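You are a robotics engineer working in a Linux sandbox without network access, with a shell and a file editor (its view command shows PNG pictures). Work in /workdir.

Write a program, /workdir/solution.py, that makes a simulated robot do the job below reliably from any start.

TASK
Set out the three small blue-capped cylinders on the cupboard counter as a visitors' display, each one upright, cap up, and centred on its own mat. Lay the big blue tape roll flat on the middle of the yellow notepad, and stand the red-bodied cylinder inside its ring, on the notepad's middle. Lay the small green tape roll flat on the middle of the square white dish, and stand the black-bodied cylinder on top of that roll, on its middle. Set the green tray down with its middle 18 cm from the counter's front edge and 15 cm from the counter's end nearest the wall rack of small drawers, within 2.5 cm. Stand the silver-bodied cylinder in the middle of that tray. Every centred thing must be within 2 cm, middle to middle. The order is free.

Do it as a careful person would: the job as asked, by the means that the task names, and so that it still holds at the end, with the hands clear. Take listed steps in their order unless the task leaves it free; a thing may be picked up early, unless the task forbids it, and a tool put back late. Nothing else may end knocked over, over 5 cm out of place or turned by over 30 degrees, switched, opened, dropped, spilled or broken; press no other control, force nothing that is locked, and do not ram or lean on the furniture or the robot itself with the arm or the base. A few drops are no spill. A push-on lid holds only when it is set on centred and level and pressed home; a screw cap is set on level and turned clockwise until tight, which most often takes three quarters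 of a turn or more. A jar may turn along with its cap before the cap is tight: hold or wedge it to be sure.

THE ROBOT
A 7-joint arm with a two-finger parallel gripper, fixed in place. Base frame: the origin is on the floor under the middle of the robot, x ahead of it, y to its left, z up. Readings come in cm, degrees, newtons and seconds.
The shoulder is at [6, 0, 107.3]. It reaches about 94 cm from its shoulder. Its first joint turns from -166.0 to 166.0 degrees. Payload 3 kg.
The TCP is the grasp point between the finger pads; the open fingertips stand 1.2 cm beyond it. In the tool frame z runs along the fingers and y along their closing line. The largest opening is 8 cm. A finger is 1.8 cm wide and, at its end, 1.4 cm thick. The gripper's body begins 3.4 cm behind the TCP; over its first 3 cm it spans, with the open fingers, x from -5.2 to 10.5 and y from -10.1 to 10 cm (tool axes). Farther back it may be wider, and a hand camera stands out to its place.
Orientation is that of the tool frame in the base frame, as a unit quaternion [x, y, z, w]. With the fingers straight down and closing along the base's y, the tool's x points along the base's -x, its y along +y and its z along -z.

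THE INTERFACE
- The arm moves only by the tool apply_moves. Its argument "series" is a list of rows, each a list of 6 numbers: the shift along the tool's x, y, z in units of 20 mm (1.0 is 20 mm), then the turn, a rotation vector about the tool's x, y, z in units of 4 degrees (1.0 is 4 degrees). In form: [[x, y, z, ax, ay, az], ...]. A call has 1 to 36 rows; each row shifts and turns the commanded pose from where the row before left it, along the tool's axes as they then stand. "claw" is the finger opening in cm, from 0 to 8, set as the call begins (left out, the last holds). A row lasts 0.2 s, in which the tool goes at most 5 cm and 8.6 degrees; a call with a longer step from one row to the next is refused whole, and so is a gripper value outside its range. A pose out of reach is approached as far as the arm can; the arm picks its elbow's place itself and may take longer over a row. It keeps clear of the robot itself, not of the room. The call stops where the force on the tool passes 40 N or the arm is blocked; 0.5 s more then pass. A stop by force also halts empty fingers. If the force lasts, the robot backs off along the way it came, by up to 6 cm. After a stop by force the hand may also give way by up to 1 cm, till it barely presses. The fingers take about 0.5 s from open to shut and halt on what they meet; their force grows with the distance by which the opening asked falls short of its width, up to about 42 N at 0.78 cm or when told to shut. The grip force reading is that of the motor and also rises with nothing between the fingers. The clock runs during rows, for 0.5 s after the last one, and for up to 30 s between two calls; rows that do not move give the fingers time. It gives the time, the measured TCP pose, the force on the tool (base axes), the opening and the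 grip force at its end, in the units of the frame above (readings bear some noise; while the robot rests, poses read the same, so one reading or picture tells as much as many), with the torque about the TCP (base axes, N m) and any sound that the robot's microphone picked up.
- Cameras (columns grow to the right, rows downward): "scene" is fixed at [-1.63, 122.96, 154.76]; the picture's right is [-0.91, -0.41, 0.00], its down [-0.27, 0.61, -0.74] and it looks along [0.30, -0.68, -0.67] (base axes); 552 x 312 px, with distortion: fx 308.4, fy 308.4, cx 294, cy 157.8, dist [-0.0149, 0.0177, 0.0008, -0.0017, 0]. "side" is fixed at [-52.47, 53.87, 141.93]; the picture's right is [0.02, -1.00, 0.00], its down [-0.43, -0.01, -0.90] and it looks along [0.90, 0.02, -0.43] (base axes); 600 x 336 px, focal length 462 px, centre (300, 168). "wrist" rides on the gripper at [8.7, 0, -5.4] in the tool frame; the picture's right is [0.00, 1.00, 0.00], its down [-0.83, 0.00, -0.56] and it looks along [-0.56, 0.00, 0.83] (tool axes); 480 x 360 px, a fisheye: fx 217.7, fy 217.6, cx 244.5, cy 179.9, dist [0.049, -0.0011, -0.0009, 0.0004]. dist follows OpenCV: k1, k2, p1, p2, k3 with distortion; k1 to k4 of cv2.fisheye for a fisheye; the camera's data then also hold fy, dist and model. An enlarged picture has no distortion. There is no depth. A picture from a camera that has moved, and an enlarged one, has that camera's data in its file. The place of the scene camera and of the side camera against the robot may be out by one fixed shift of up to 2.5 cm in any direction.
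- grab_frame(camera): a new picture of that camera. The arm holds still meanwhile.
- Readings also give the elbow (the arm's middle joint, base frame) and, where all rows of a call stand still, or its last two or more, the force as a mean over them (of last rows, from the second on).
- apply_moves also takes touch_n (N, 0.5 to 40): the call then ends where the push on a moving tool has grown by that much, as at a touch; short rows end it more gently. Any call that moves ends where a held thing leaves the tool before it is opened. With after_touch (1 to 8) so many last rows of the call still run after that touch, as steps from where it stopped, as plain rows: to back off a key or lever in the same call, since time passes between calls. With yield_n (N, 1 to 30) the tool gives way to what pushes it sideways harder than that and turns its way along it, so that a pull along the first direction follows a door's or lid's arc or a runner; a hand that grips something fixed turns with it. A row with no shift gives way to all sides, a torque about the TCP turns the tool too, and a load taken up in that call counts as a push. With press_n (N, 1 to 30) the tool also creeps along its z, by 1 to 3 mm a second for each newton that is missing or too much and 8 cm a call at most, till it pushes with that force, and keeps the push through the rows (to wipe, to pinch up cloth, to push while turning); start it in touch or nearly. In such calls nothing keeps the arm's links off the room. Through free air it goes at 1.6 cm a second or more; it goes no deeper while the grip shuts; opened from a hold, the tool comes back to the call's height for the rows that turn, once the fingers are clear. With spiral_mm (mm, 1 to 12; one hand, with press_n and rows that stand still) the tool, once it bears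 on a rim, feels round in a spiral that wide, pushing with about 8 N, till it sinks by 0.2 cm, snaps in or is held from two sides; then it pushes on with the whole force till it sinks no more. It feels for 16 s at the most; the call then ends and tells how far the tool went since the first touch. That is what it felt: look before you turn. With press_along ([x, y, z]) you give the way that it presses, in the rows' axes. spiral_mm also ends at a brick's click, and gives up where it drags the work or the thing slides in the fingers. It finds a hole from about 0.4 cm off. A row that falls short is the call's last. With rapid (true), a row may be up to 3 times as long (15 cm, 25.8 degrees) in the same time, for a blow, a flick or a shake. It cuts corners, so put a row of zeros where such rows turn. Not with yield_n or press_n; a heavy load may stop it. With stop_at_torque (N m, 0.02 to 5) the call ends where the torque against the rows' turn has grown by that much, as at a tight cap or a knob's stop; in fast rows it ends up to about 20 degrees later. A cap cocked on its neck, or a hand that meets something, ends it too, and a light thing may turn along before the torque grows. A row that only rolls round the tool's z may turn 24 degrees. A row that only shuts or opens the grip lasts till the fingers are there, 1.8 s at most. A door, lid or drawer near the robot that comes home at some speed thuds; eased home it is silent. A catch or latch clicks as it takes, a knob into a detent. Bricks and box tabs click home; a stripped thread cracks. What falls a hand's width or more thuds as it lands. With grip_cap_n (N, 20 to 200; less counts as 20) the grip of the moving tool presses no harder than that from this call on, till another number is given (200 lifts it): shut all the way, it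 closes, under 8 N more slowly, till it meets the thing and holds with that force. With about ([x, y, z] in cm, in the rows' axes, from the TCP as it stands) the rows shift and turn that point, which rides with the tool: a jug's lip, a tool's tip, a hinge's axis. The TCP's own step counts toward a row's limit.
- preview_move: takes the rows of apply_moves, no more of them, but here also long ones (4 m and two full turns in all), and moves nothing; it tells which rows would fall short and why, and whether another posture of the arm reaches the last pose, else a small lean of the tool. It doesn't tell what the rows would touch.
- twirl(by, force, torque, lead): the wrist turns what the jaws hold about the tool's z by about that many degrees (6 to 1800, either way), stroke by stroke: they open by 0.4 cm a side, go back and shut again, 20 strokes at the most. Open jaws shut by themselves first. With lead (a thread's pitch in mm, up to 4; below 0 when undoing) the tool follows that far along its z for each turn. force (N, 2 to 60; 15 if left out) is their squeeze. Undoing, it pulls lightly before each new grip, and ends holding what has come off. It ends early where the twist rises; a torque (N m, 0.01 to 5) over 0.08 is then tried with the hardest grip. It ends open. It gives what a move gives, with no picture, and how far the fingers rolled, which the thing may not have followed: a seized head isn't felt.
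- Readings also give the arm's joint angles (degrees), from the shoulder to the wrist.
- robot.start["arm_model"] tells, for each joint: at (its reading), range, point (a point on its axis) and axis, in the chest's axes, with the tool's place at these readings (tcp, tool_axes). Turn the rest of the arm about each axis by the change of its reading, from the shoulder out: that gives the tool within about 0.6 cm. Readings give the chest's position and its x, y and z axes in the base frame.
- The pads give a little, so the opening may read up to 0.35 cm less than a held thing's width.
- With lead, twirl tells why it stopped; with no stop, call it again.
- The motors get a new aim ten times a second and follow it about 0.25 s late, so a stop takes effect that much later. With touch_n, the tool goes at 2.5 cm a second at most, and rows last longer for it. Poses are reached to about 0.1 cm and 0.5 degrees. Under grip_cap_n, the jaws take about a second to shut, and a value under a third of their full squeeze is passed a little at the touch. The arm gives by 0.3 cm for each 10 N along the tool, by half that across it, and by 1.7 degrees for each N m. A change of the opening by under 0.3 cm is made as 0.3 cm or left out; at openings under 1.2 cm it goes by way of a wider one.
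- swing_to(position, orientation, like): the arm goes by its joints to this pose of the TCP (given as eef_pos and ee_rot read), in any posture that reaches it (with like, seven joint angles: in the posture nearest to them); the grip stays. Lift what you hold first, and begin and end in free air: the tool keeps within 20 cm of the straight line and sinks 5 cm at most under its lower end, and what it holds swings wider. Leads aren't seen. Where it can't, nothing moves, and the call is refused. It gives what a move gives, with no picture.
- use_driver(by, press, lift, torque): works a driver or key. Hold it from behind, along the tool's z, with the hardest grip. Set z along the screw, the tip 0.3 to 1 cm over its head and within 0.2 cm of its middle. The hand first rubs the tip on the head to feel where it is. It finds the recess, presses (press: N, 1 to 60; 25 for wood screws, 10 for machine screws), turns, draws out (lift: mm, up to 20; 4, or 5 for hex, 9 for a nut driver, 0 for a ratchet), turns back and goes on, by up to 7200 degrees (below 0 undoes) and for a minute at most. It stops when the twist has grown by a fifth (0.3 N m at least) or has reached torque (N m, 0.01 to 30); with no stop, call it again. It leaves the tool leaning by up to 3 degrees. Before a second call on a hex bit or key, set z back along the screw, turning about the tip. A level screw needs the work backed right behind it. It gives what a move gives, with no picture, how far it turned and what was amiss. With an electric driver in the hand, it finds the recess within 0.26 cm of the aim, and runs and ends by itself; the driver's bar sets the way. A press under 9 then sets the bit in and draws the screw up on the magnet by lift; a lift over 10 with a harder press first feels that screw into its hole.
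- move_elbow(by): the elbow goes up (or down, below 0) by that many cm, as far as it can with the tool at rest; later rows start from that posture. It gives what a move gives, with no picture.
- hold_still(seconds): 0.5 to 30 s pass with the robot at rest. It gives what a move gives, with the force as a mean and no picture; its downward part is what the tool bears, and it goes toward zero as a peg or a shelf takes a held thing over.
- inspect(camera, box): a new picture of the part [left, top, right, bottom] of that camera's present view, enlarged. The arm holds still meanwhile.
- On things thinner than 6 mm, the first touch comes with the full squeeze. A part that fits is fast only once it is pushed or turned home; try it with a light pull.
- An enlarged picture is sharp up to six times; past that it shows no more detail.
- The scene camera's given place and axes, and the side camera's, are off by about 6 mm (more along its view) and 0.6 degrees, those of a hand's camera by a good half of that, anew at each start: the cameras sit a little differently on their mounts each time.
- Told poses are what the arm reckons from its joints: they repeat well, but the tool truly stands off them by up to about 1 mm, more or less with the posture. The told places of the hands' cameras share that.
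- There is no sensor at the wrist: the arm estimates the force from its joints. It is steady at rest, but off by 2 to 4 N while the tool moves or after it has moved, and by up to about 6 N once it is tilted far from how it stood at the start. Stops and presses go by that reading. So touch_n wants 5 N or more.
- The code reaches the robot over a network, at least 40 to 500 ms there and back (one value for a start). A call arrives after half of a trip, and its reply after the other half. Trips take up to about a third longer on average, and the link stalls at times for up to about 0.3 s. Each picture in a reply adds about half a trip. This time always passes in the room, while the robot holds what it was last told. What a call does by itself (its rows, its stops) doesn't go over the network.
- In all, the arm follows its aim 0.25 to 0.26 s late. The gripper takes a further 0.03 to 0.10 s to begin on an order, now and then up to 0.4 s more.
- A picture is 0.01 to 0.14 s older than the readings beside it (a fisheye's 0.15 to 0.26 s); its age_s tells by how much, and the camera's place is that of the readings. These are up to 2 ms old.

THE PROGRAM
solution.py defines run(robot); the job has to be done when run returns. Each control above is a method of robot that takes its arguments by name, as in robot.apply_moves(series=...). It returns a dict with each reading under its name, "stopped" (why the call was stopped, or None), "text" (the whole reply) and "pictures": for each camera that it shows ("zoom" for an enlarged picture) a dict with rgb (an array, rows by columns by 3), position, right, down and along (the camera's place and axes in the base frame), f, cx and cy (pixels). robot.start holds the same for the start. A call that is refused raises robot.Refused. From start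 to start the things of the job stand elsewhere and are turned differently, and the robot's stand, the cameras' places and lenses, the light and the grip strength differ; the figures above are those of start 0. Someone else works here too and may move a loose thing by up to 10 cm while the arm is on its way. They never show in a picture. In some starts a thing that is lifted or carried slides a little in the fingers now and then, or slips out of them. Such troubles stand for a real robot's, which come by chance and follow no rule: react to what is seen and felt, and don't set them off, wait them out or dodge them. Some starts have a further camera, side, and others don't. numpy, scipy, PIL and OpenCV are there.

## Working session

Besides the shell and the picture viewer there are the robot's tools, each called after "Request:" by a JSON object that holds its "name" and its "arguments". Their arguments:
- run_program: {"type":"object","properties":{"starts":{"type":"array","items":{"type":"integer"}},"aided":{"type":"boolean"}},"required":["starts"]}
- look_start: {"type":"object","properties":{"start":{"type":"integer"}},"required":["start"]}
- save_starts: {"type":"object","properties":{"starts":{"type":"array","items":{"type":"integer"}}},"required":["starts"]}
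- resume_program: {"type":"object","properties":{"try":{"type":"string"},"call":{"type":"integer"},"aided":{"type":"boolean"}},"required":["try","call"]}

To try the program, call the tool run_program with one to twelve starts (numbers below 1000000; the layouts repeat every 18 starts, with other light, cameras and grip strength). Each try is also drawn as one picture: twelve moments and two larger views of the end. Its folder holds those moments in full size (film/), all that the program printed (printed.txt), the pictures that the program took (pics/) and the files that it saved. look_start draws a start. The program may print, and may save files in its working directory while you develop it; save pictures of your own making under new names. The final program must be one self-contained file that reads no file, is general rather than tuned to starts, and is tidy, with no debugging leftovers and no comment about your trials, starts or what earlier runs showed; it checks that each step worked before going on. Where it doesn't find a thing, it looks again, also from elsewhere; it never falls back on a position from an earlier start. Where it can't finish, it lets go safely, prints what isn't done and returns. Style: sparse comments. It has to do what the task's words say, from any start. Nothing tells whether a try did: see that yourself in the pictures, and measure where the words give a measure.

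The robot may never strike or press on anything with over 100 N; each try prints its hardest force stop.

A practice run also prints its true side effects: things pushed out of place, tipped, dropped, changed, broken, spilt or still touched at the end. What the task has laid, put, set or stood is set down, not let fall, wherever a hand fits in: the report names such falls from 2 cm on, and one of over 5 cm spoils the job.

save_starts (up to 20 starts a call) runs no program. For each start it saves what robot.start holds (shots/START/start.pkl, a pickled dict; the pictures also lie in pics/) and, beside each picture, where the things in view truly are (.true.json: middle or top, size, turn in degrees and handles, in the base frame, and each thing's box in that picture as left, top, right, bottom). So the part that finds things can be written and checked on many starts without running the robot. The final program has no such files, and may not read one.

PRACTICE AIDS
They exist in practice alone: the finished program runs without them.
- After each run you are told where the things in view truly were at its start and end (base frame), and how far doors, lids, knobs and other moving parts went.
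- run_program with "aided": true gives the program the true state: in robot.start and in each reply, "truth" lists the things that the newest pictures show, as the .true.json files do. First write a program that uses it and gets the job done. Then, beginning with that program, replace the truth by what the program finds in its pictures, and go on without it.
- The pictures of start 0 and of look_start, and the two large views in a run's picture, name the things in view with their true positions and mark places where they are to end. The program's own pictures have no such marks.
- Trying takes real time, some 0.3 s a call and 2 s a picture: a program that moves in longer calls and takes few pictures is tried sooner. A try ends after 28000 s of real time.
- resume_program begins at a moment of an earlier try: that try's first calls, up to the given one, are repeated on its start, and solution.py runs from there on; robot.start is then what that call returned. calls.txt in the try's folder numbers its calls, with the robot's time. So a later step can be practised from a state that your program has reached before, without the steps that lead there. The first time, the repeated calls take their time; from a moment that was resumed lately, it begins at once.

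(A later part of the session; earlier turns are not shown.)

```bash
cd /workdir && ls -la . dev runs && cat dev/geom.py dev/arm.py
```

```text
.:
total 80
drwxr-xr-x  7 agent agent  4096 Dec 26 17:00 .
drwxr-xr-x 22 root  root   4096 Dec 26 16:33 ..
-rw-r--r--  1 agent agent   723 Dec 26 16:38 cframe.py
-rw-r--r--  1 agent agent  2168 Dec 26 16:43 collect_views.py
-rw-r--r--  1 agent agent  2425 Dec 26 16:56 colstat.py
drwxr-xr-x  2 agent agent  4096 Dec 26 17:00 dev
-rw-r--r--  1 agent agent   410 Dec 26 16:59 devlib.py
-rw-r--r--  1 agent agent  1266 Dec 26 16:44 hand.py
drwxr-xr-x  2 agent agent  4096 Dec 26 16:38 pics
drwxr-xr-x 18 agent agent  4096 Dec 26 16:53 runs
-rw-r--r--  1 agent agent   430 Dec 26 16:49 sheet.py
drwxr-xr-x 20 agent agent  4096 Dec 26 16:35 shots
-rw-r--r--  1 agent agent 13619 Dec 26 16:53 solution.py
drwxr-xr-x  3 agent agent  4096 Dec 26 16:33 start0
-rw-r--r--  1 agent agent  1474 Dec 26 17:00 t_cal.py
-rw-r--r--  1 agent agent   758 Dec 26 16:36 tools_truth.py
-rw-r--r--  1 agent agent   795 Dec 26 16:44 tri.py

dev:
total 52
drwxr-xr-x 2 agent agent 4096 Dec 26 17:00 .
drwxr-xr-x 7 agent agent 4096 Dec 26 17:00 ..
-rw-r--r-- 1 agent agent 5300 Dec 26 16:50 aided.py
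-rw-r--r-- 1 agent agent 5678 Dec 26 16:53 aided2.py
-rw-r--r-- 1 agent agent 2645 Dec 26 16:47 arm.py
-rw-r--r-- 1 agent agent 7787 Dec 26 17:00 fit.py
-rw-r--r-- 1 agent agent 5535 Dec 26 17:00 geom.py
-rw-r--r-- 1 agent agent 4951 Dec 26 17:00 view.py

runs:
total 72
drwxr-xr-x 18 agent agent 4096 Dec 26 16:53 .
drwxr-xr-x  7 agent agent 4096 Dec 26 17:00 ..
drwxr-xr-x  4 agent agent 4096 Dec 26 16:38 002_start3
drwxr-xr-x  4 agent agent 4096 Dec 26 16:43 003_start0
drwxr-xr-x  4 agent agent 4096 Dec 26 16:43 003_start4
drwxr-xr-x  4 agent agent 4096 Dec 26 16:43 004_start3
drwxr-xr-x  4 agent agent 4096 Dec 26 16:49 005_start5
drwxr-xr-x  4 agent agent 4096 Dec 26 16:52 006_start18
drwxr-xr-x  4 agent agent 4096 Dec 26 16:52 006_start19
drwxr-xr-x  4 agent agent 4096 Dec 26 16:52 006_start20
drwxr-xr-x  4 agent agent 4096 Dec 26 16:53 006_start21
drwxr-xr-x  4 agent agent 4096 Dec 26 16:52 006_start22
drwxr-xr-x  4 agent agent 4096 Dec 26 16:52 006_start24
drwxr-xr-x  4 agent agent 4096 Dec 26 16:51 006_start25
drwxr-xr-x  4 agent agent 4096 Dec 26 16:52 006_start26
drwxr-xr-x  4 agent agent 4096 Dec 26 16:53 006_start27
drwxr-xr-x  4 agent agent 4096 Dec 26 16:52 006_start28
drwxr-xr-x  4 agent agent 4096 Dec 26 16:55 007_start25
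import numpy as np
import cv2
from scipy import ndimage
from scipy.optimize import least_squares
from scipy.spatial.transform import Rotation

UP = np.array([0.0, 0.0, 1.0])
CYLINDERS = ("red", "black", "silver")

# Sizes in cm. A thing's frame lies in the middle of its underside.
SHAPES = {
    "ring": dict(r=5.6, hole=3.8, h=2.5),
    "roll": dict(r=3.1, hole=1.6, h=1.9),
    "tray": dict(half=(10.0, 5.75), wall=0.4, floor=0.3, h=1.4),
    "dish": dict(half=(4.0, 4.0), wall=0.4, floor=0.3, h=1.0),
    "pad": dict(half=(14.85, 10.5), h=0.8),
    "rack": dict(half=(8.7, 19.2), h=7.5),
}
SHAPES.update({name: dict(r=2.0, h=2.9) for name in CYLINDERS})


def rot(axis, degrees):
    return Rotation.from_rotvec(np.radians(degrees) * np.asarray(axis, float)).as_matrix()


def unit(v):
    v = np.asarray(v, float)
    return v / np.maximum(np.linalg.norm(v, axis=-1, keepdims=True), 1e-9)


def heading(degrees):
    return np.array([np.cos(np.radians(degrees)), np.sin(np.radians(degrees)), 0.0])


def bearing(v):
    return float(np.degrees(np.arctan2(v[1], v[0])))


def wrap(degrees, about=0.0, period=360.0):
    return (degrees - about + period / 2) % period - period / 2 + about


def apart(a, b):
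    return float(np.hypot(a[0] - b[0], a[1] - b[1]))


def box_points(lo, hi, step):
    axes = [np.linspace(a, b, max(2, int(np.ceil((b - a) / step)) + 1)) for a, b in zip(lo, hi)]
    pts = np.stack(np.meshgrid(*axes), -1).reshape(-1, 3)
    return pts[(np.isclose(pts, lo) | np.isclose(pts, hi)).any(1)]


def circle_points(r, heights, n=24):
    a = np.linspace(0, 2 * np.pi, n, endpoint=False)
    return np.vstack([np.c_[r * np.cos(a), r * np.sin(a), np.full(n, float(h))] for h in heights])


def join(a, b):
    """Signed distance to the overlap of two shapes that extend at right angles to each other."""
    return np.hypot(np.maximum(a, 0), np.maximum(b, 0)) + np.minimum(np.maximum(a, b), 0)


class Thing:
    def __init__(self, name, p, R=None, shape=None):
        self.name = name
        self.p = np.array(p, float)
        self.R = np.eye(3) if R is None else np.array(R, float)
        self.shape = shape or SHAPES[name]

    @property
    def middle(self):
        return self.p + self.R[:, 2] * self.shape["h"] / 2

    @property
    def top(self):
        upright = abs(self.R[2, 2])
        width = self.shape.get("r") or max(self.shape["half"])
        return self.middle[2] + upright * self.shape["h"] / 2 + width * np.sqrt(max(1 - upright ** 2, 0))

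    @property
    def yaw(self):
        return bearing(self.R[:, 0])

    @property
    def lean(self):
        return float(np.degrees(np.arccos(np.clip(self.R[2, 2], -1, 1))))

    def at(self, p, R=None):
        return Thing(self.name, p, self.R if R is None else R, self.shape)

    def points(self):
        s = self.shape
        if "r" in s:
            local = circle_points(s["r"], (0, s["h"]))
            if "hole" in s:
                local = np.vstack([local, circle_points(s["hole"], (0,))])
        else:
            local = box_points([-s["half"][0], -s["half"][1], 0], [*s["half"], s["h"]], 1.5)
        return local @ self.R.T + self.p

    def distance(self, pts):
        s = self.shape
        q = (pts - self.p) @ self.R
        tall = np.abs(q[..., 2] - s["h"] / 2) - s["h"] / 2
        if "r" in s:
            r = np.hypot(q[..., 0], q[..., 1])
            return join(np.maximum(r - s["r"], s["hole"] - r) if "hole" in s else r - s["r"], tall)
        wide = join(np.abs(q[..., 0]) - s["half"][0], np.abs(q[..., 1]) - s["half"][1])
        if "wall" not in s:
            return join(wide, tall)
        floor = join(wide, np.abs(q[..., 2] - s["floor"] / 2) - s["floor"] / 2)
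        return np.minimum(floor, join(np.maximum(wide, -wide - s["wall"]), tall))


class Pose:
    """A tool pose. At tilt 0 the fingers point down and the camera looks along yaw;
    tilt leans the fingers about their closing line so that the camera rises."""

    def __init__(self, p, yaw, tilt=0.0):
        self.p, self.yaw, self.tilt = np.array(p, float), float(yaw), float(tilt)
        self.R = rot(UP, yaw) @ rot([0, 1, 0], 180 + tilt)

    def shifted(self, d):
        return Pose(self.p + d, self.yaw, self.tilt)

    def at_height(self, z):
        return Pose([self.p[0], self.p[1], z], self.yaw, self.tilt)

    def toward(self, other, s):
        return Pose(self.p + s * (other.p - self.p), self.yaw + s * (other.yaw - self.yaw),
                    self.tilt + s * (other.tilt - self.tilt))

    def steps_to(self, other, cm, degrees):
        turn = np.hypot(other.yaw - self.yaw, other.tilt - self.tilt)
        return max(np.linalg.norm(other.p - self.p) / cm, turn / degrees)


# The hand in the tool frame.
PAD_MIDDLE = 0.3
CAMERA = np.array([8.7, 0.0, -5.4])
PALM = np.vstack([
    box_points([-1.9, -10.2, -6.0], [1.9, 10.2, -3.4], 1.3),
    box_points([-2.4, -10.2, -11.0], [2.4, 10.4, -7.0], 2.5),
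    box_points([-5.2, -2.1, -8.3], [-3.0, 2.1, -4.5], 1.4),
    box_points([-1.3, -1.4, -1.2], [1.3, 1.4, 1.2], 1.3) @ rot([0, 1, 0], 34) + [9.25, 0, -6.65],
    box_points([-2.8, -9.0, -15.0], [2.8, 10.0, -11.0], 2.8),
    circle_points(4.5, np.arange(-29.0, -10.0, 1.5), 16)])
FINGER = np.vstack([box_points([-0.9, 0, -0.6], [0.9, 1.45, 1.2], 0.5)] + [
    box_points([-1.0, 0.85 + out, z], [1.0, 1.45 + out, z], 0.5)
    for z, out in ((-1.0, 0.26), (-1.45, 0.55), (-1.9, 0.85), (-2.3, 1.1), (-2.9, 1.1))])


def finger_points(gap):
    one = FINGER + [0, gap / 2, 0]
    return np.vstack([one, one * [1, -1, 1]])


class Trouble(Exception):
    """A step did not go as planned."""


class Arm:
    def __init__(self, robot):
        self.robot = robot
        self.state = robot.start
        self.shoulder = np.array(robot.start["chest position"]) + robot.start["arm_model"]["point"][0]
        self.pose = self.measured(0.0)

    @property
    def tcp(self):
        return np.array(self.state["eef_pos"], float)

    @property
    def axes(self):
        return Rotation.from_quat(self.state["ee_rot"]).as_matrix()

    @property
    def gap(self):
        return float(self.state["finger_gap"])

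    def measured(self, near_yaw):
        R = self.axes
        yaw = wrap(bearing(R[:, 1]) - 90, near_yaw)
        return Pose(self.tcp, yaw, -np.degrees(np.arctan2(R[:, 2] @ heading(yaw), -R[2, 2])))

    def azimuth(self, p):
        return bearing(p - self.shoulder)

    def reaches(self, pose):
        flange = pose.p - 20.7 * pose.R[:, 2] - self.shoulder
        along = flange @ pose.R[:, 2]
        across = np.sqrt(max(flange @ flange - along ** 2, 0.0))
        roll = pose.yaw - self.azimuth(pose.p)
        return (np.hypot(along, across - 8.8) < 69.0 and apart(flange, [0, 0]) > 22.0
                and apart(pose.p, self.shoulder) > 24.0 and -100 <= roll <= 200)

    def send(self, rows, **options):
        for first in range(0, len(rows), 36):
            self.state = self.robot.apply_moves(series=rows[first:first + 36], **options)
            if self.state["stopped"]:
                break
        return self.state["stopped"]

    def move(self, path, pace=3.0, **options):
        """Follows the poses at pace cm a row at most. Returns why it stopped short, or None."""
        rows, p, R, last = [], self.tcp, self.axes, self.pose
        poses = []
        for goal in path:
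            n = int(np.ceil(1.3 * last.steps_to(goal, pace, min(7.5, 4.0 * pace)))) + 1
            for t in np.arange(1, n + 1) / n:
                poses.append(last.toward(goal, 0.45 * t + 0.55 * t * t * (3 - 2 * t)))
            last = goal
        for q in poses:
            turn = Rotation.from_matrix(R.T @ q.R).as_rotvec(degrees=True)
            rows.append([float(x) for x in np.r_[(q.p - p) @ R / 2, turn / 4]])
            p, R = q.p, q.R
        stopped = self.send(rows + [[0.0] * 6], **options)
        reached = self.measured(self.azimuth(self.tcp) + 50)
        if not stopped and reached.steps_to(last, 0.7, 3.0) > 1:
            stopped = "fell short"
        self.pose = reached if stopped else last
        return stopped

    def grip(self, gap, rows=4):
        return self.send([[0.0] * 6] * rows, claw=float(np.clip(gap, 0, 8)))
```

```bash
cd /workdir && cat dev/view.py dev/fit.py
```

```text
class Camera:
    """The wrist camera: its lens, its colour cast and the error of its mount."""

    def __init__(self, picture):
        self.f = np.array([picture["f"], picture["fy"]])
        self.centre = np.array([picture["cx"], picture["cy"]])
        self.dist = np.array(picture["dist"])
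        self.mount = np.zeros(6)
        rows, columns = picture["rgb"].shape[:2]
        self.size = np.array([columns, rows])
        grid = np.stack(np.meshgrid(np.arange(0.5, columns, 2), np.arange(0.5, rows, 2)), -1)
        self.rays = self.unproject(grid)
        pixels = cv2.blur(picture["rgb"].astype(np.float32), (5, 5))[::4, ::4].reshape(-1, 3)
        self.lens = ndimage.binary_erosion(self.rays[..., 2] > np.cos(np.radians(61)), border_value=1)
        grey = pixels[pixels.min(1) > np.maximum(0.7 * pixels.max(1), 50)]
        grey = grey[grey.mean(1) >= np.median(grey.mean(1))]
        self.cast = np.median(grey / grey.mean(1, keepdims=True), 0)

    def bend(self, angle):
        return angle * (1 + sum(k * angle ** (2 * i + 2) for i, k in enumerate(self.dist)))

    def project(self, d):
        r = np.maximum(np.hypot(d[..., 0], d[..., 1]), 1e-9)
        bent = self.bend(np.minimum(np.arctan2(r, d[..., 2]), 1.7))
        return self.centre + self.f * d[..., :2] * (bent / r)[..., None]

    def unproject(self, uv):
        m = (uv - self.centre) / self.f
        r = np.maximum(np.linalg.norm(m, axis=-1), 1e-9)
        table = np.linspace(0, 1.7, 400)
        angle = np.interp(r, self.bend(table), table)
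        return np.concatenate([m * (np.sin(angle) / r)[..., None], np.cos(angle)[..., None]], -1)


def sample(image, uv):
    flat = uv.reshape(-1, 2)
    values = ndimage.map_coordinates(image, [flat[:, 1], flat[:, 0]], order=1, output=np.float32)
    return values.reshape(uv.shape[:-1])


def ramp(x, lo, hi):
    return np.clip((x - lo) / (hi - lo), 0, 1)


class View:
    """One wrist picture, split into maps of how much each pixel has of each colour."""

    def __init__(self, camera, picture, tcp, axes, gap):
        self.camera = camera
        self.told_p = np.array(picture["position"], float)
        self.told_R = np.array([picture["right"], picture["down"], picture["along"]], float).T
        self.free = self.past_hand(tcp, axes, gap)
        rgb = cv2.GaussianBlur(picture["rgb"].astype(np.float32), (0, 0), 0.7) / camera.cast
        rgb /= np.percentile(rgb.max(2)[self.free > 0], 75)
        r, g, b = np.moveaxis(rgb.astype(np.float32), 2, 0)
        top = np.maximum(np.maximum(r, g), b)
        scale = top + 0.15
        self.maps = {
            "blue": ramp((b - np.maximum(r, g)) / scale, 0.06, 0.24),
            "cap": ramp((b - np.maximum(r, g)) / scale, 0.12, 0.52),
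            "green": ramp((g - np.maximum(r, b)) / scale, 0.06, 0.20),
            "warm": ramp((r - b) / scale, 0.06, 0.28),
            "yellow": ramp((np.minimum(r, g) - b) / scale, 0.06, 0.28),
            "red": ramp((r - np.maximum(g, b)) / scale, 0.15, 0.40),
            "tint": ramp((top - np.minimum(np.minimum(r, g), b)) / scale, 0.13, 0.25),
            "light": np.log((r + g + b) / 3 + 0.1)}

    def past_hand(self, tcp, axes, gap):
        origin = (self.told_p - tcp) @ axes
        rays = self.camera.rays @ self.told_R.T @ axes
        boxes = [([-2.4, -10.2, -11.0], [1.9, 10.2, -3.4])]
        for lo, hi, z0, z1 in ((0, 1.45, -0.6, 1.2), (0.9, 2.0, -1.5, -0.6), (1.1, 2.55, -3.4, -1.5)):
            boxes.append(([-0.9, gap / 2 + lo, z0], [0.9, gap / 2 + hi, z1]))
            boxes.append(([-0.9, -gap / 2 - hi, z0], [0.9, -gap / 2 - lo, z1]))
        free = self.camera.lens.copy()
        inverse = 1 / np.where(np.abs(rays) < 1e-6, 1e-6, rays)
        for lo, hi in boxes:
            a, b = (np.array(lo) - 0.3 - origin) * inverse, (np.array(hi) + 0.3 - origin) * inverse
            enter, leave = np.minimum(a, b).max(-1), np.maximum(a, b).min(-1)
            free &= (enter > leave) | (leave < 0)
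        return cv2.resize(free.astype(np.float32), tuple(self.camera.size), interpolation=cv2.INTER_NEAREST)

    def frame(self, mount=None):
        mount = self.camera.mount if mount is None else mount
        return (self.told_p + self.told_R @ mount[:3],
                self.told_R @ Rotation.from_rotvec(np.radians(mount[3:])).as_matrix())

    @property
    def eye(self):
        return self.frame()[0]

    def pixels(self, pts, mount=None):
        eye, R = self.frame(mount)
        return self.camera.project((pts - eye) @ R)

    def on_plane(self, uv, z):
        eye, R = self.frame()
        d = self.camera.unproject(np.asarray(uv, float)) @ R.T
        return eye + d * ((z - eye[2]) / np.minimum(d[..., 2], -0.05))[..., None]

    def look_up(self, key, pts):
        """The map's values at these points, and whether the picture shows them."""
        uv = self.pixels(pts)
        return sample(self.maps[key], uv), (sample(self.free, uv) > 0.99).astype(np.float32)


CAP = 0.8
COLOURS = dict(ring="blue", roll="green", tray="green", pad="warm", dish="light", red="cap", black="cap", silver="cap")
CORES = dict(ring=4.15, roll=1.9)


def outline(thing, eye):
    """Points on the edge of the thing's colour as seen from eye, in its frame, with the
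    outward direction and the side that each belongs to."""
    s = thing.shape
    e = (eye - thing.p) @ thing.R
    if "r" in s:
        out = circle_points(1.0, (0,), 48)
        pts, side = out * s["r"], np.zeros(48, int)
    else:
        half = np.array([*s["half"], 0.0]) - (s["wall"] if thing.name == "dish" else 0)
        along = np.linspace(-0.88, 0.88, 20)[:, None]
        sides = [heading(a).round() for a in (0, 90, 180, 270)]
        pts = np.vstack([(n + along * np.cross(UP, n)) * half for n in sides])
        out, side = np.repeat(sides, 20, 0), np.repeat(np.arange(4), 20)
    low = s["h"] - CAP if thing.name in CYLINDERS else 0.0
    near, far = (s["h"], low) if e[2] > low else (low, s["h"] - CAP if thing.name in CYLINDERS else s["h"])
    if thing.name == "dish":
        return pts * [1, 1, 0] + s["h"] * UP, out, side
    pts[:, 2] = np.where(((e - pts) * out).sum(1) > 0, far, near)
    if thing.name in CORES:
        return (np.vstack([pts, out * CORES[thing.name] + near * UP]), np.vstack([out, -out]), np.r_[side, side])
    return pts, out, side


def hidden(eye, pts, others):
    """Which of the points lie behind one of the other things."""
    blocked = np.zeros(len(pts), bool)
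    way = eye - pts
    length = np.linalg.norm(way, axis=1)
    for other in others:
        s = other.shape
        radius = np.hypot(s.get("r") or np.hypot(*s["half"]), s["h"] / 2) + 0.3
        nearest = ((other.middle - pts) * way).sum(1) / length
        off = np.linalg.norm(pts + way * (nearest / length)[:, None] - other.middle, axis=1)
        ask = (off < radius) & (nearest > -radius) & (pts[:, 2] < other.top - 0.15) & ~blocked
        if ask.any():
            t = np.linspace(np.maximum(nearest[ask] - radius, 0.5), np.maximum(nearest[ask] + radius, 0.5), 24)
            ray = pts[ask] + way[ask] * (t / length[ask])[..., None]
            blocked[ask] = ((other.distance(ray) < 0.25) & (ray[..., 2] < other.top + 0.15)).any(0)
    return blocked


class Edges:
    """The edges that a view shows within reach (cm) of a thing's expected outline."""

    def __init__(self, view, thing, others, reach):
        eye = view.eye
        local, out, side = outline(thing, eye)
        pts, out = local @ thing.R.T + thing.p, out @ thing.R.T
        uv = view.pixels(pts)
        step = (view.pixels(pts + 0.1 * out) - uv) * 10
        tangent = unit(view.pixels(pts + 0.1 * np.cross(thing.R[:, 2], out)) - uv)
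        normal = tangent[:, ::-1] * [1, -1]
        scale = (step * normal).sum(1)
        normal *= np.sign(scale)[:, None]
        scale = np.abs(scale)
        margin = uv[:, None] + normal[:, None] * np.array([-3.0, 0, 3.0])[:, None]
        shown = (sample(view.free, margin).min(1) > 0.99) & (scale > 1.0) & ~hidden(eye, pts, others)
        limit = np.maximum(reach * scale, 2.5)
        span = min(int(limit[shown].max(initial=3)), 40) + 3
        t = np.arange(-span, span + 1.0)
        line = uv[:, None] + normal[:, None] * t[:, None]
        profile = sample(view.maps[COLOURS[thing.name]], line)
        usable = sample(view.free, line) > 0.99
        least = 0.2
        if thing.name == "dish":
            profile, least = -profile, 0.025
            usable &= sample(view.maps["tint"], line) < 0.3
        drop = np.zeros_like(profile)
        drop[:, 1:-1] = (profile[:, :-2] - profile[:, 2:]) * (usable[:, :-2] & usable[:, 2:])
        pick = np.argmax(drop * (np.abs(t) <= limit[:, None]) * (1 - 0.4 * np.abs(t) / limit[:, None]), 1)
        around = np.clip(pick[:, None] + np.arange(-2, 3), 0, 2 * span)
        near = np.take_along_axis(drop, around, 1)
        weight = np.maximum(near - 0.3 * near.max(1, keepdims=True), 0) + 1e-9
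        offset = (t[around] * weight).sum(1) / weight.sum(1)
        found = shown & (near[:, 2] > least)
        self.view, self.local, self.normal = view, local[found], normal[found]
        self.uv = (uv + normal * offset[:, None])[found]
        self.agree = found & (np.abs(offset) < np.maximum(1.8, 0.2 * scale))
        self.shown, self.side = shown, side

    def misses(self, thing, mount=None):
        return ((self.view.pixels(self.local @ thing.R.T + thing.p, mount) - self.uv) * self.normal).sum(1)


def solve(residuals, sigma, rounds=3):
    """Robust least squares from zero with a prior; returns the answer, its covariance and its cost."""
    x = np.zeros(len(sigma))
    prior = 1 / np.asarray(sigma, float) ** 2
    for _ in range(rounds):
        r = residuals(x)
        J = np.array([(residuals(x + 1e-3 * d) - r) * 1e3 for d in np.eye(len(x))]).T
        step = np.zeros(len(x))
        for _ in range(5):
            e = r + J @ step
            spread = max(0.6, 1.2 * np.median(np.abs(e))) if len(e) else 1.0
            w = 0.5 / (1 + (e / spread) ** 2)
            H = J.T @ (J * w[:, None]) + np.diag(prior)
            step = -np.linalg.solve(H, J.T @ (w * r) + prior * x)
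        x = x + step
    return x, np.linalg.inv(H)


def nudged(thing, x, axes=np.eye(3), pivot=None):
    turn = Rotation.from_rotvec(axes @ np.radians(x[3:6])).as_matrix()
    pivot = thing.middle if pivot is None else pivot
    return thing.at(pivot + turn @ (thing.p - pivot) + axes @ x[:3], turn @ thing.R)


FLAT = (5, 5, 1e-3, 1e-3, 1e-3, 15)


def refine(views, thing, others, freedom=FLAT, axes=np.eye(3), pivot=None, reaches=(1.3, 0.7, 0.35)):
    """Fits the thing to its edges. The result tells how much of the outline was in view (shown),
    how much of that lies on an edge (agree) and how uncertain its place is (spread, cm)."""
    start, x = thing, np.zeros(7)
    sigma = np.r_[freedom, 0.15]
    for reach in reaches:
        edges = [Edges(view, thing, others, reach) for view in views]
        x, cov = solve(lambda y: np.concatenate([e.misses(nudged(start, y, axes, pivot)) + y[6] for e in edges]),
                       sigma, 2)
        thing = nudged(start, x, axes, pivot)
    edges = [Edges(view, thing, others, reaches[-1]) for view in views]
    shown, agree = sum(e.shown.astype(int) for e in edges), sum(e.agree.astype(int) for e in edges)
    side = edges[0].side
    parts = [agree[side == i].sum() / shown[side == i].sum() for i in set(side) if shown[side == i].sum() >= 6]
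    thing.shown = float(np.mean(shown > 0))
    thing.agree = min(agree.sum() / max(shown.sum(), 1), min(parts, default=0) + 0.25)
    thing.spread = float(np.sqrt(np.linalg.eigvalsh(cov[:2, :2])[-1]))
    misses = np.concatenate([e.misses(thing) for e in edges])
    thing.misfit = float(np.minimum(np.abs(misses), 3).mean()) if len(misses) else 3.0
    return thing


def calibrate(views, things):
    """Adjusts the camera's mount, the counter's height and the things' places together.
    Returns the things and the change of height."""
    camera, lift = views[0].camera, 0.0
    for reach in (1.0, 0.5, 0.3):
        edges = [[Edges(v, t, [o for o in things if o is not t], reach) for v in views] for t in things]

        def placed(x):
            return [nudged(t, np.array([a, b, x[6], 0, 0, turn])) for t, (a, b, turn, _) in zip(things, x[7:].reshape(-1, 4))]

        def residuals(x):
            return np.concatenate([e.misses(t, camera.mount + x[:6]) + grow
                                   for t, own, grow in zip(placed(x), edges, x[10::4]) for e in own if len(e.uv)])

        x, _ = solve(residuals, np.r_[[0.3] * 3, [0.4] * 3, 3, [3, 3, 10, 0.5] * len(things)], 1)
        things, camera.mount, lift = placed(x), camera.mount + x[:6], lift + x[6]
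    return things, lift
```

```bash
cd /workdir && cat dev/aided2.py; echo ------; cat devlib.py; echo ------; cat t_cal.py; echo -----; cat sheet.py
```

```text
import pickle
def print(*a):
    open("log.txt","a").write(" ".join(str(x) for x in a)+"\n")
def run(robot):
    arm=Arm(robot);W={};log=[]
    Z=89.5
    names={'masking tape':'ring','insulating tape':'roll','notepad':'pad','finished goods tray':'tray','weighing dish':'dish','finished small-bore cylinder':'black'}
    C={}
    def update(T):
        big=[]
        for t in T:
            n=names.get(t['name'])
            if t['name']=='cupboard counter':
                a=wrap(t['yaw']+180);C.update(a=a,u=heading(a),v=heading(a+90));C['o']=np.array(t['top'])-22*C['u']-46*C['v']
            if n=='dish' and 'top' in t: W[n]=Thing(n,np.array(t['top'])-0.3*UP,rot(UP,t['yaw']))
            elif 'centre' not in t: continue
            elif n: W[n]=Thing(n,[*t['centre'][:2],t['foot_top_z'][0]],rot(UP,t['yaw']+(90 if n=='pad' else 0)))
            elif t['name']=='finished large-bore cylinder': big.append(np.array([*t['centre'][:2],t['foot_top_z'][0]]))
        if 'red' not in W:
            big.sort(key=lambda p:p@C['u']);W['silver']=Thing('silver',big[0]);W['red']=Thing('red',big[1])
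        else:
            for p in big:
                n=min(('red','silver'),key=lambda n:0 if C.get('held')==n and apart(p,arm.tcp)<2.5 else apart(W[n].p,p));W[n]=Thing(n,p)
    def snap(tag):
        r=robot.grab_frame(camera='wrist');old={n:t.p for n,t in W.items()};update(r['truth'])
        for n in old:
            if n!=C.get('held') and apart(old[n],W[n].p)>0.25: print('   MOVED',n,old[n],W[n].p,'at',tag,arm.state['t'])
        log.append(dict(tag=tag,pic=r['pictures']['wrist'],pos=arm.tcp,axes=arm.axes,gap=arm.gap,truth=r['truth'],W={n:(t.p,t.R) for n,t in W.items()},held=C.get('held')))
        pickle.dump(log,open('views.pkl','wb'))
    def mv(path,**kw):
        s=arm.move(path,**kw);print('      J',arm.state['joint angles'],arm.tcp.round(),round(path[-1].yaw))
        if s and 'touch_n' not in kw: print('   STOP',s,arm.tcp-path[-1].p,arm.state['t'],arm.state['text'][:600] if 'short' not in s else arm.state['joint angles'])
        return s
    update(robot.start['truth'])
    a=C['a'];at=lambda U,V,h:C['o']+U*C['u']+V*C['v']+h*UP
    S=arm.shoulder;pol=lambda r,az,z:S*[1,1,0]+r*heading(az)+z*UP
    az=arm.azimuth(arm.tcp);an=arm.azimuth(W['pad'].p)
    for i,q in enumerate([Pose(pol(34,az,130),az,-5),Pose(pol(38,an-30,130),an-18,-22),Pose(pol(38,an+30,130),an,-15),Pose(at(14,58,26),a+190,25),Pose(at(14,22,26),a+170,25)]):
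        mv([q]);snap('survey%d'%i)
    def grasp(n,t,yaw,tilt):
        q=Pose(t.p,yaw,tilt);y=q.R[:,1]
        h={'roll':1.8,'ring':1.85,'tray':1.4}.get(n,1.7 if tilt else 1.45)
        side={'ring':4.7,'tray':5.55}.get(n,0)
        if n=='tray': side*=-np.sign(y@C['u'])
        if n=='ring': side*=-np.sign(y@C['v'])
        return q.shifted(h*UP+side*y-PAD_MIDDLE*q.R[:,2])
    def job(n,dest,tilt,yaw0,yaw1,opening,release):
      for attempt in range(3):
        back=lambda q,d:q.shifted(heading(q.yaw)*d)
        g=grasp(n,W[n],yaw0(),tilt)
        mv([arm.pose.at_height(Z+11),back(g,4 if tilt else 1).at_height(Z+11)],claw=8);snap('pre_'+n)
        g=grasp(n,W[n],yaw0(),tilt)
        mv([g.shifted(4*UP)],claw=opening)
        s=mv([g],pace=0.8,touch_n=8);print(n,'down',s,(arm.tcp-g.p).round(2),arm.state['contact_force'],arm.state['t'])
        arm.grip(0);print(n,'gap',arm.gap,arm.state['grasp_force'],arm.state['contact_force']);C['held']=n
        if mv([g.shifted(4.3*UP)],pace=1.5): C['held']=None;arm.grip(8);continue
        snap('lifted_'+n);print(n,'in hand',((W[n].p-arm.tcp)).round(2),arm.gap,[ (t['name'],t.get('tilt')) for t in log[-1]['truth'] if t.get('tilt')])
        y1=yaw1();d=dest(y1);q=grasp(n,W[n].at(d),y1,tilt)
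        look=back(q,(15 if n=='red' else 10) if tilt else 6).at_height(g.p[2]+4.5)
        if mv([look],pace=2.0): C['held']=None;arm.grip(8);snap('lost');continue
        snap('dest_'+n);off=W[n].p-arm.tcp;print(n,'in hand',off.round(2),arm.gap,[ (t['name'],t.get('tilt')) for t in log[-1]['truth'] if t.get('tilt')])
        d=dest(y1);q=grasp(n,W[n].at(d),y1,tilt)
        if mv([q.at_height(max(g.p[2]+4.8,q.p[2]+1.5))],pace=1.5): C['held']=None;arm.grip(8);snap('lost');continue
        s=mv([q.shifted(0.5*UP)],pace=0.8,touch_n=7)
        if not s: s=mv([q.shifted(-0.3*UP)],pace=0.12,touch_n=6)
        print(n,'set',s,(arm.tcp-q.p).round(2),arm.state['contact_force'],arm.state['joint angles'],arm.state['t'])
        arm.grip(arm.gap+release)
        W[n]=W[n].at(d);C['held']=None
        mv([arm.pose.shifted(4.2*UP)],pace=1.5)
        mv([back(arm.pose,12 if tilt else 2).at_height(Z+11)],claw=8);snap('post_'+n)
        print(n,'off',(W[n].p-d).round(2))
        return
    azi=lambda n:arm.azimuth(W[n].p)
    job('roll',lambda y:W['dish'].p+0.3*UP,0,lambda:azi('roll')+90,lambda:a+90,8,1.0)
    job('tray',lambda y:at(18,14.5,0),0,lambda:wrap(W['tray'].yaw,a+90,180),lambda:a+90,3,2.0)
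    r=robot.move_elbow(by=10);print('elbow',r['joint angles'],r['elbow'],r['stopped'],r['t'],r['eef_pos']);arm.state=r
    j=r['joint angles'];like=[j[0]+j[2],j[1],0,j[3],0,j[5],j[6]]
    r=robot.swing_to(position=r['eef_pos'],orientation=r['ee_rot'],like=like);print('swing',r['text']);arm.state=r
    job('silver',lambda y:W['tray'].p+0.3*UP,0,lambda:a+90,lambda:a+90,6.5,1.5)
    job('red',lambda y:W['pad'].p+0.8*UP+0.5*C['v'],30,lambda:a+185,lambda:a+185,6.5,1.5)
    job('ring',lambda y:W['red'].p-1.0*heading(y-90),30,lambda:azi('ring')+170,lambda:a+185,4.0,0.5)
    job('black',lambda y:W['roll'].p+1.9*UP,0,lambda:a+160,lambda:a+90,6.5,1.5)
    for i,q in enumerate([Pose(at(14,55,26),a+190,25),Pose(at(14,22,26),a+170,25)]):
        mv([q]);snap('final%d'%i)
------
import pickle,glob,sys,time
for f in ('geom','view','fit','find'):
    try: exec(compile(open(f'/workdir/dev/{f}.py').read(),f,'exec'))
    except FileNotFoundError: pass
def load(run):
    L=pickle.load(open(run+'/views.pkl','rb'))
    cam=Camera(L[0]['pic'])
    return cam,L
def mk(cam,v): return View(cam,v['pic'],v['pos'],v['axes'],v['gap'])
def truth(v): return {n:Thing(n,*x) for n,x in v['W'].items()}
------
exec(open('devlib.py').read())
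np.set_printoptions(precision=2,suppress=True,linewidth=200)
errs={}
for run in sorted(glob.glob('runs/00[56]*')):
    cam,L=load(run);V=[mk(cam,v) for v in L[:5]];T=truth(L[4]);t=time.time()
    rng=np.random.default_rng(0)
    th=[x.at(x.p+np.r_[rng.normal(0,.3,2),0.5]) for n,x in T.items() if n!='dish']
    th,lift=calibrate(V,th)
    print(run,cam.mount,'dz %.2f'%(lift+.5),'err',np.array([apart(x.p,T[x.name].p) for x in th]),'%.1fs'%(time.time()-t))
    if '21' in run or '25' in run: continue
    for v in L[5:]:
        W=truth(v);view=mk(cam,v)
        tag=v['tag'].split('_')
        want={'pre':[tag[-1]],'post':[tag[-1],dict(roll='dish',black='roll',silver='tray',red='pad',ring='red',tray='tray')[tag[-1]]] if tag[0]=='post' else [],'dest':[dict(roll='dish',black='roll',silver='tray',red='pad',ring='red',tray='tray').get(tag[-1])]}.get(tag[0],[])
        for n in want:
            if n==v['held']: continue
            x=W[n].at(W[n].p+np.r_[rng.normal(0,.3,2),lift+.5]);t=time.time()
            r=refine([view],x,[o for k,o in W.items() if k!=n])
            errs.setdefault((v['tag'],n),[]).append([apart(r.p,W[n].p),r.shown,r.agree,r.spread,r.misfit,time.time()-t])
for k,e in errs.items():
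    e=np.array(e);print('%-26s'%str(k),'err mean %.2f max %.2f'%(e[:,0].mean(),e[:,0].max()),'shown min %.2f agree min %.2f spread max %.2f misfit %.2f t %.2f'%(e[:,1].min(),e[:,2].min(),e[:,3].max(),e[:,4].mean(),e[:,5].mean()))
-----
import cv2,pickle,numpy as np,sys
V=pickle.load(open(sys.argv[1]+'/views.pkl','rb'))
sel=sys.argv[2:] 
ims=[]
for i,v in enumerate(V):
    if str(i) in sel or v['tag'] in sel:
        im=v['pic']['rgb'][...,::-1].copy();cv2.putText(im,'%d %s'%(i,v['tag']),(150,350),0,.6,(0,255,255),1);ims.append(im)
while len(ims)%4: ims.append(ims[0]*0)
cv2.imwrite('pics/a.png',np.vstack([np.hstack(ims[i:i+4]) for i in range(0,len(ims),4)]))
```

```bash
cd /workdir && python sheet.py runs/006_start18 survey0 survey1 survey2 survey3 survey4 pre_roll dest_roll post_roll pre_tray dest_tray dest_silver dest_red; python t_cal.py; nproc; free -g
```

```text
runs/005_start5 [-0.02 -0.   -0.38 -0.2  -0.07  0.06] dz 0.06 err [0.2  0.18 0.14 0.12 0.14 0.25 0.38] 0.2s
runs/006_start18 [ 0.27 -0.07  0.03 -0.16 -0.13  0.07] dz -0.10 err [0.34 0.39 0.26 0.27 0.25 0.32 0.37] 0.2s
runs/006_start19 [-0.14  0.02 -0.16 -0.24  0.03 -0.36] dz -0.03 err [0.26 0.28 0.25 0.18 0.21 0.27 0.29] 0.2s
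runs/006_start20 [ 0.34  0.15  0.43 -0.36 -0.27  0.07] dz 0.00 err [0.04 0.05 0.06 0.01 0.11 0.04 0.04] 0.2s
runs/006_start21 [ 0.07 -0.21  0.06 -0.34  0.2   0.01] dz -0.00 err [0.26 0.26 0.28 0.24 0.26 0.26 0.31] 0.2s
runs/006_start22 [ 0.05 -0.01 -0.01 -0.2   0.14  0.08] dz 0.10 err [0.11 0.13 0.17 0.13 0.19 0.15 0.14] 0.2s
runs/006_start24 [ 0.32  0.69 -0.78 -0.29  0.06 -0.28] dz 1.22 err [0.7  0.75 0.52 0.71 0.63 0.62 0.59] 0.2s
runs/006_start25 [-0.01 -0.21  0.34  0.08  0.02 -0.16] dz -0.22 err [0.08 0.15 0.13 0.16 0.1  0.12 0.08] 0.2s
runs/006_start26 [ 0.02 -0.01 -0.6  -0.1   0.13  0.16] dz 0.02 err [0.3  0.33 0.23 0.31 0.23 0.26 0.29] 0.2s
runs/006_start27 [ 0.19 -0.03 -0.16 -0.55  0.03 -0.35] dz -0.07 err [0.3  0.35 0.19 0.3  0.24 0.26 0.2 ] 0.2s
runs/006_start28 [ 0.15 -0.43 -0.48 -0.71  0.07  0.16] dz 0.08 err [0.47 0.36 0.41 0.52 0.41 0.4  0.23] 0.2s
('pre_roll', 'roll')       err mean 0.21 max 0.43 shown min 1.00 agree min 0.81 spread max 0.02 misfit 1.49 t 0.01
('dest_roll', 'dish')      err mean 0.24 max 0.51 shown min 0.97 agree min 1.00 spread max 0.02 misfit 1.06 t 0.01
('post_roll', 'roll')      err mean 0.22 max 0.44 shown min 0.93 agree min 0.80 spread max 0.03 misfit 1.44 t 0.01
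('post_roll', 'dish')      err mean 0.31 max 0.64 shown min 0.64 agree min 0.85 spread max 0.03 misfit 0.63 t 0.01
('pre_tray', 'tray')       err mean 0.19 max 0.35 shown min 0.90 agree min 0.25 spread max 0.03 misfit 0.80 t 0.01
('post_tray', 'tray')      err mean 0.23 max 0.55 shown min 0.72 agree min 0.25 spread max 0.06 misfit 0.88 t 0.01
('pre_silver', 'silver')   err mean 0.22 max 0.42 shown min 1.00 agree min 0.81 spread max 0.03 misfit 1.83 t 0.01
('dest_silver', 'tray')    err mean 3.98 max 15.75 shown min 0.00 agree min 0.00 spread max 3.54 misfit 1.98 t 0.01
('post_silver', 'silver')  err mean 0.22 max 0.45 shown min 1.00 agree min 0.98 spread max 0.03 misfit 1.78 t 0.01
('post_silver', 'tray')    err mean 0.28 max 0.62 shown min 0.75 agree min 0.35 spread max 0.06 misfit 0.82 t 0.01
('pre_red', 'red')         err mean 0.25 max 0.68 shown min 1.00 agree min 1.00 spread max 0.02 misfit 0.69 t 0.01
('dest_red', 'pad')        err mean 0.25 max 0.64 shown min 0.44 agree min 0.25 spread max 0.05 misfit 0.43 t 0.01
('post_red', 'red')        err mean 0.27 max 0.69 shown min 1.00 agree min 0.40 spread max 0.04 misfit 2.07 t 0.01
('post_red', 'pad')        err mean 0.24 max 0.63 shown min 0.59 agree min 0.60 spread max 0.05 misfit 0.27 t 0.01
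('pre_ring', 'ring')       err mean 0.27 max 0.64 shown min 0.96 agree min 1.00 spread max 0.02 misfit 0.31 t 0.01
('dest_ring', 'red')       err mean 0.28 max 0.73 shown min 1.00 agree min 0.33 spread max 0.03 misfit 2.58 t 0.01
('post_ring', 'ring')      err mean 0.28 max 0.84 shown min 1.00 agree min 0.64 spread max 0.02 misfit 1.04 t 0.01
('post_ring', 'red')       err mean 0.29 max 0.69 shown min 1.00 agree min 0.71 spread max 0.03 misfit 1.35 t 0.01
('pre_black', 'black')     err mean 0.21 max 0.42 shown min 1.00 agree min 1.00 spread max 0.03 misfit 1.63 t 0.01
('dest_black', 'roll')     err mean 0.23 max 0.53 shown min 1.00 agree min 1.00 spread max 0.01 misfit 1.64 t 0.01
('post_black', 'black')    err mean 0.22 max 0.44 shown min 1.00 agree min 1.00 spread max 0.03 misfit 1.66 t 0.01
('post_black', 'roll')     err mean 0.23 max 0.47 shown min 0.29 agree min 0.79 spread max 0.06 misfit 0.85 t 0.01
2
               total        used        free      shared  buff/cache   available
Mem:               3           0           3           0           0           3
Swap:              0           0           0
```

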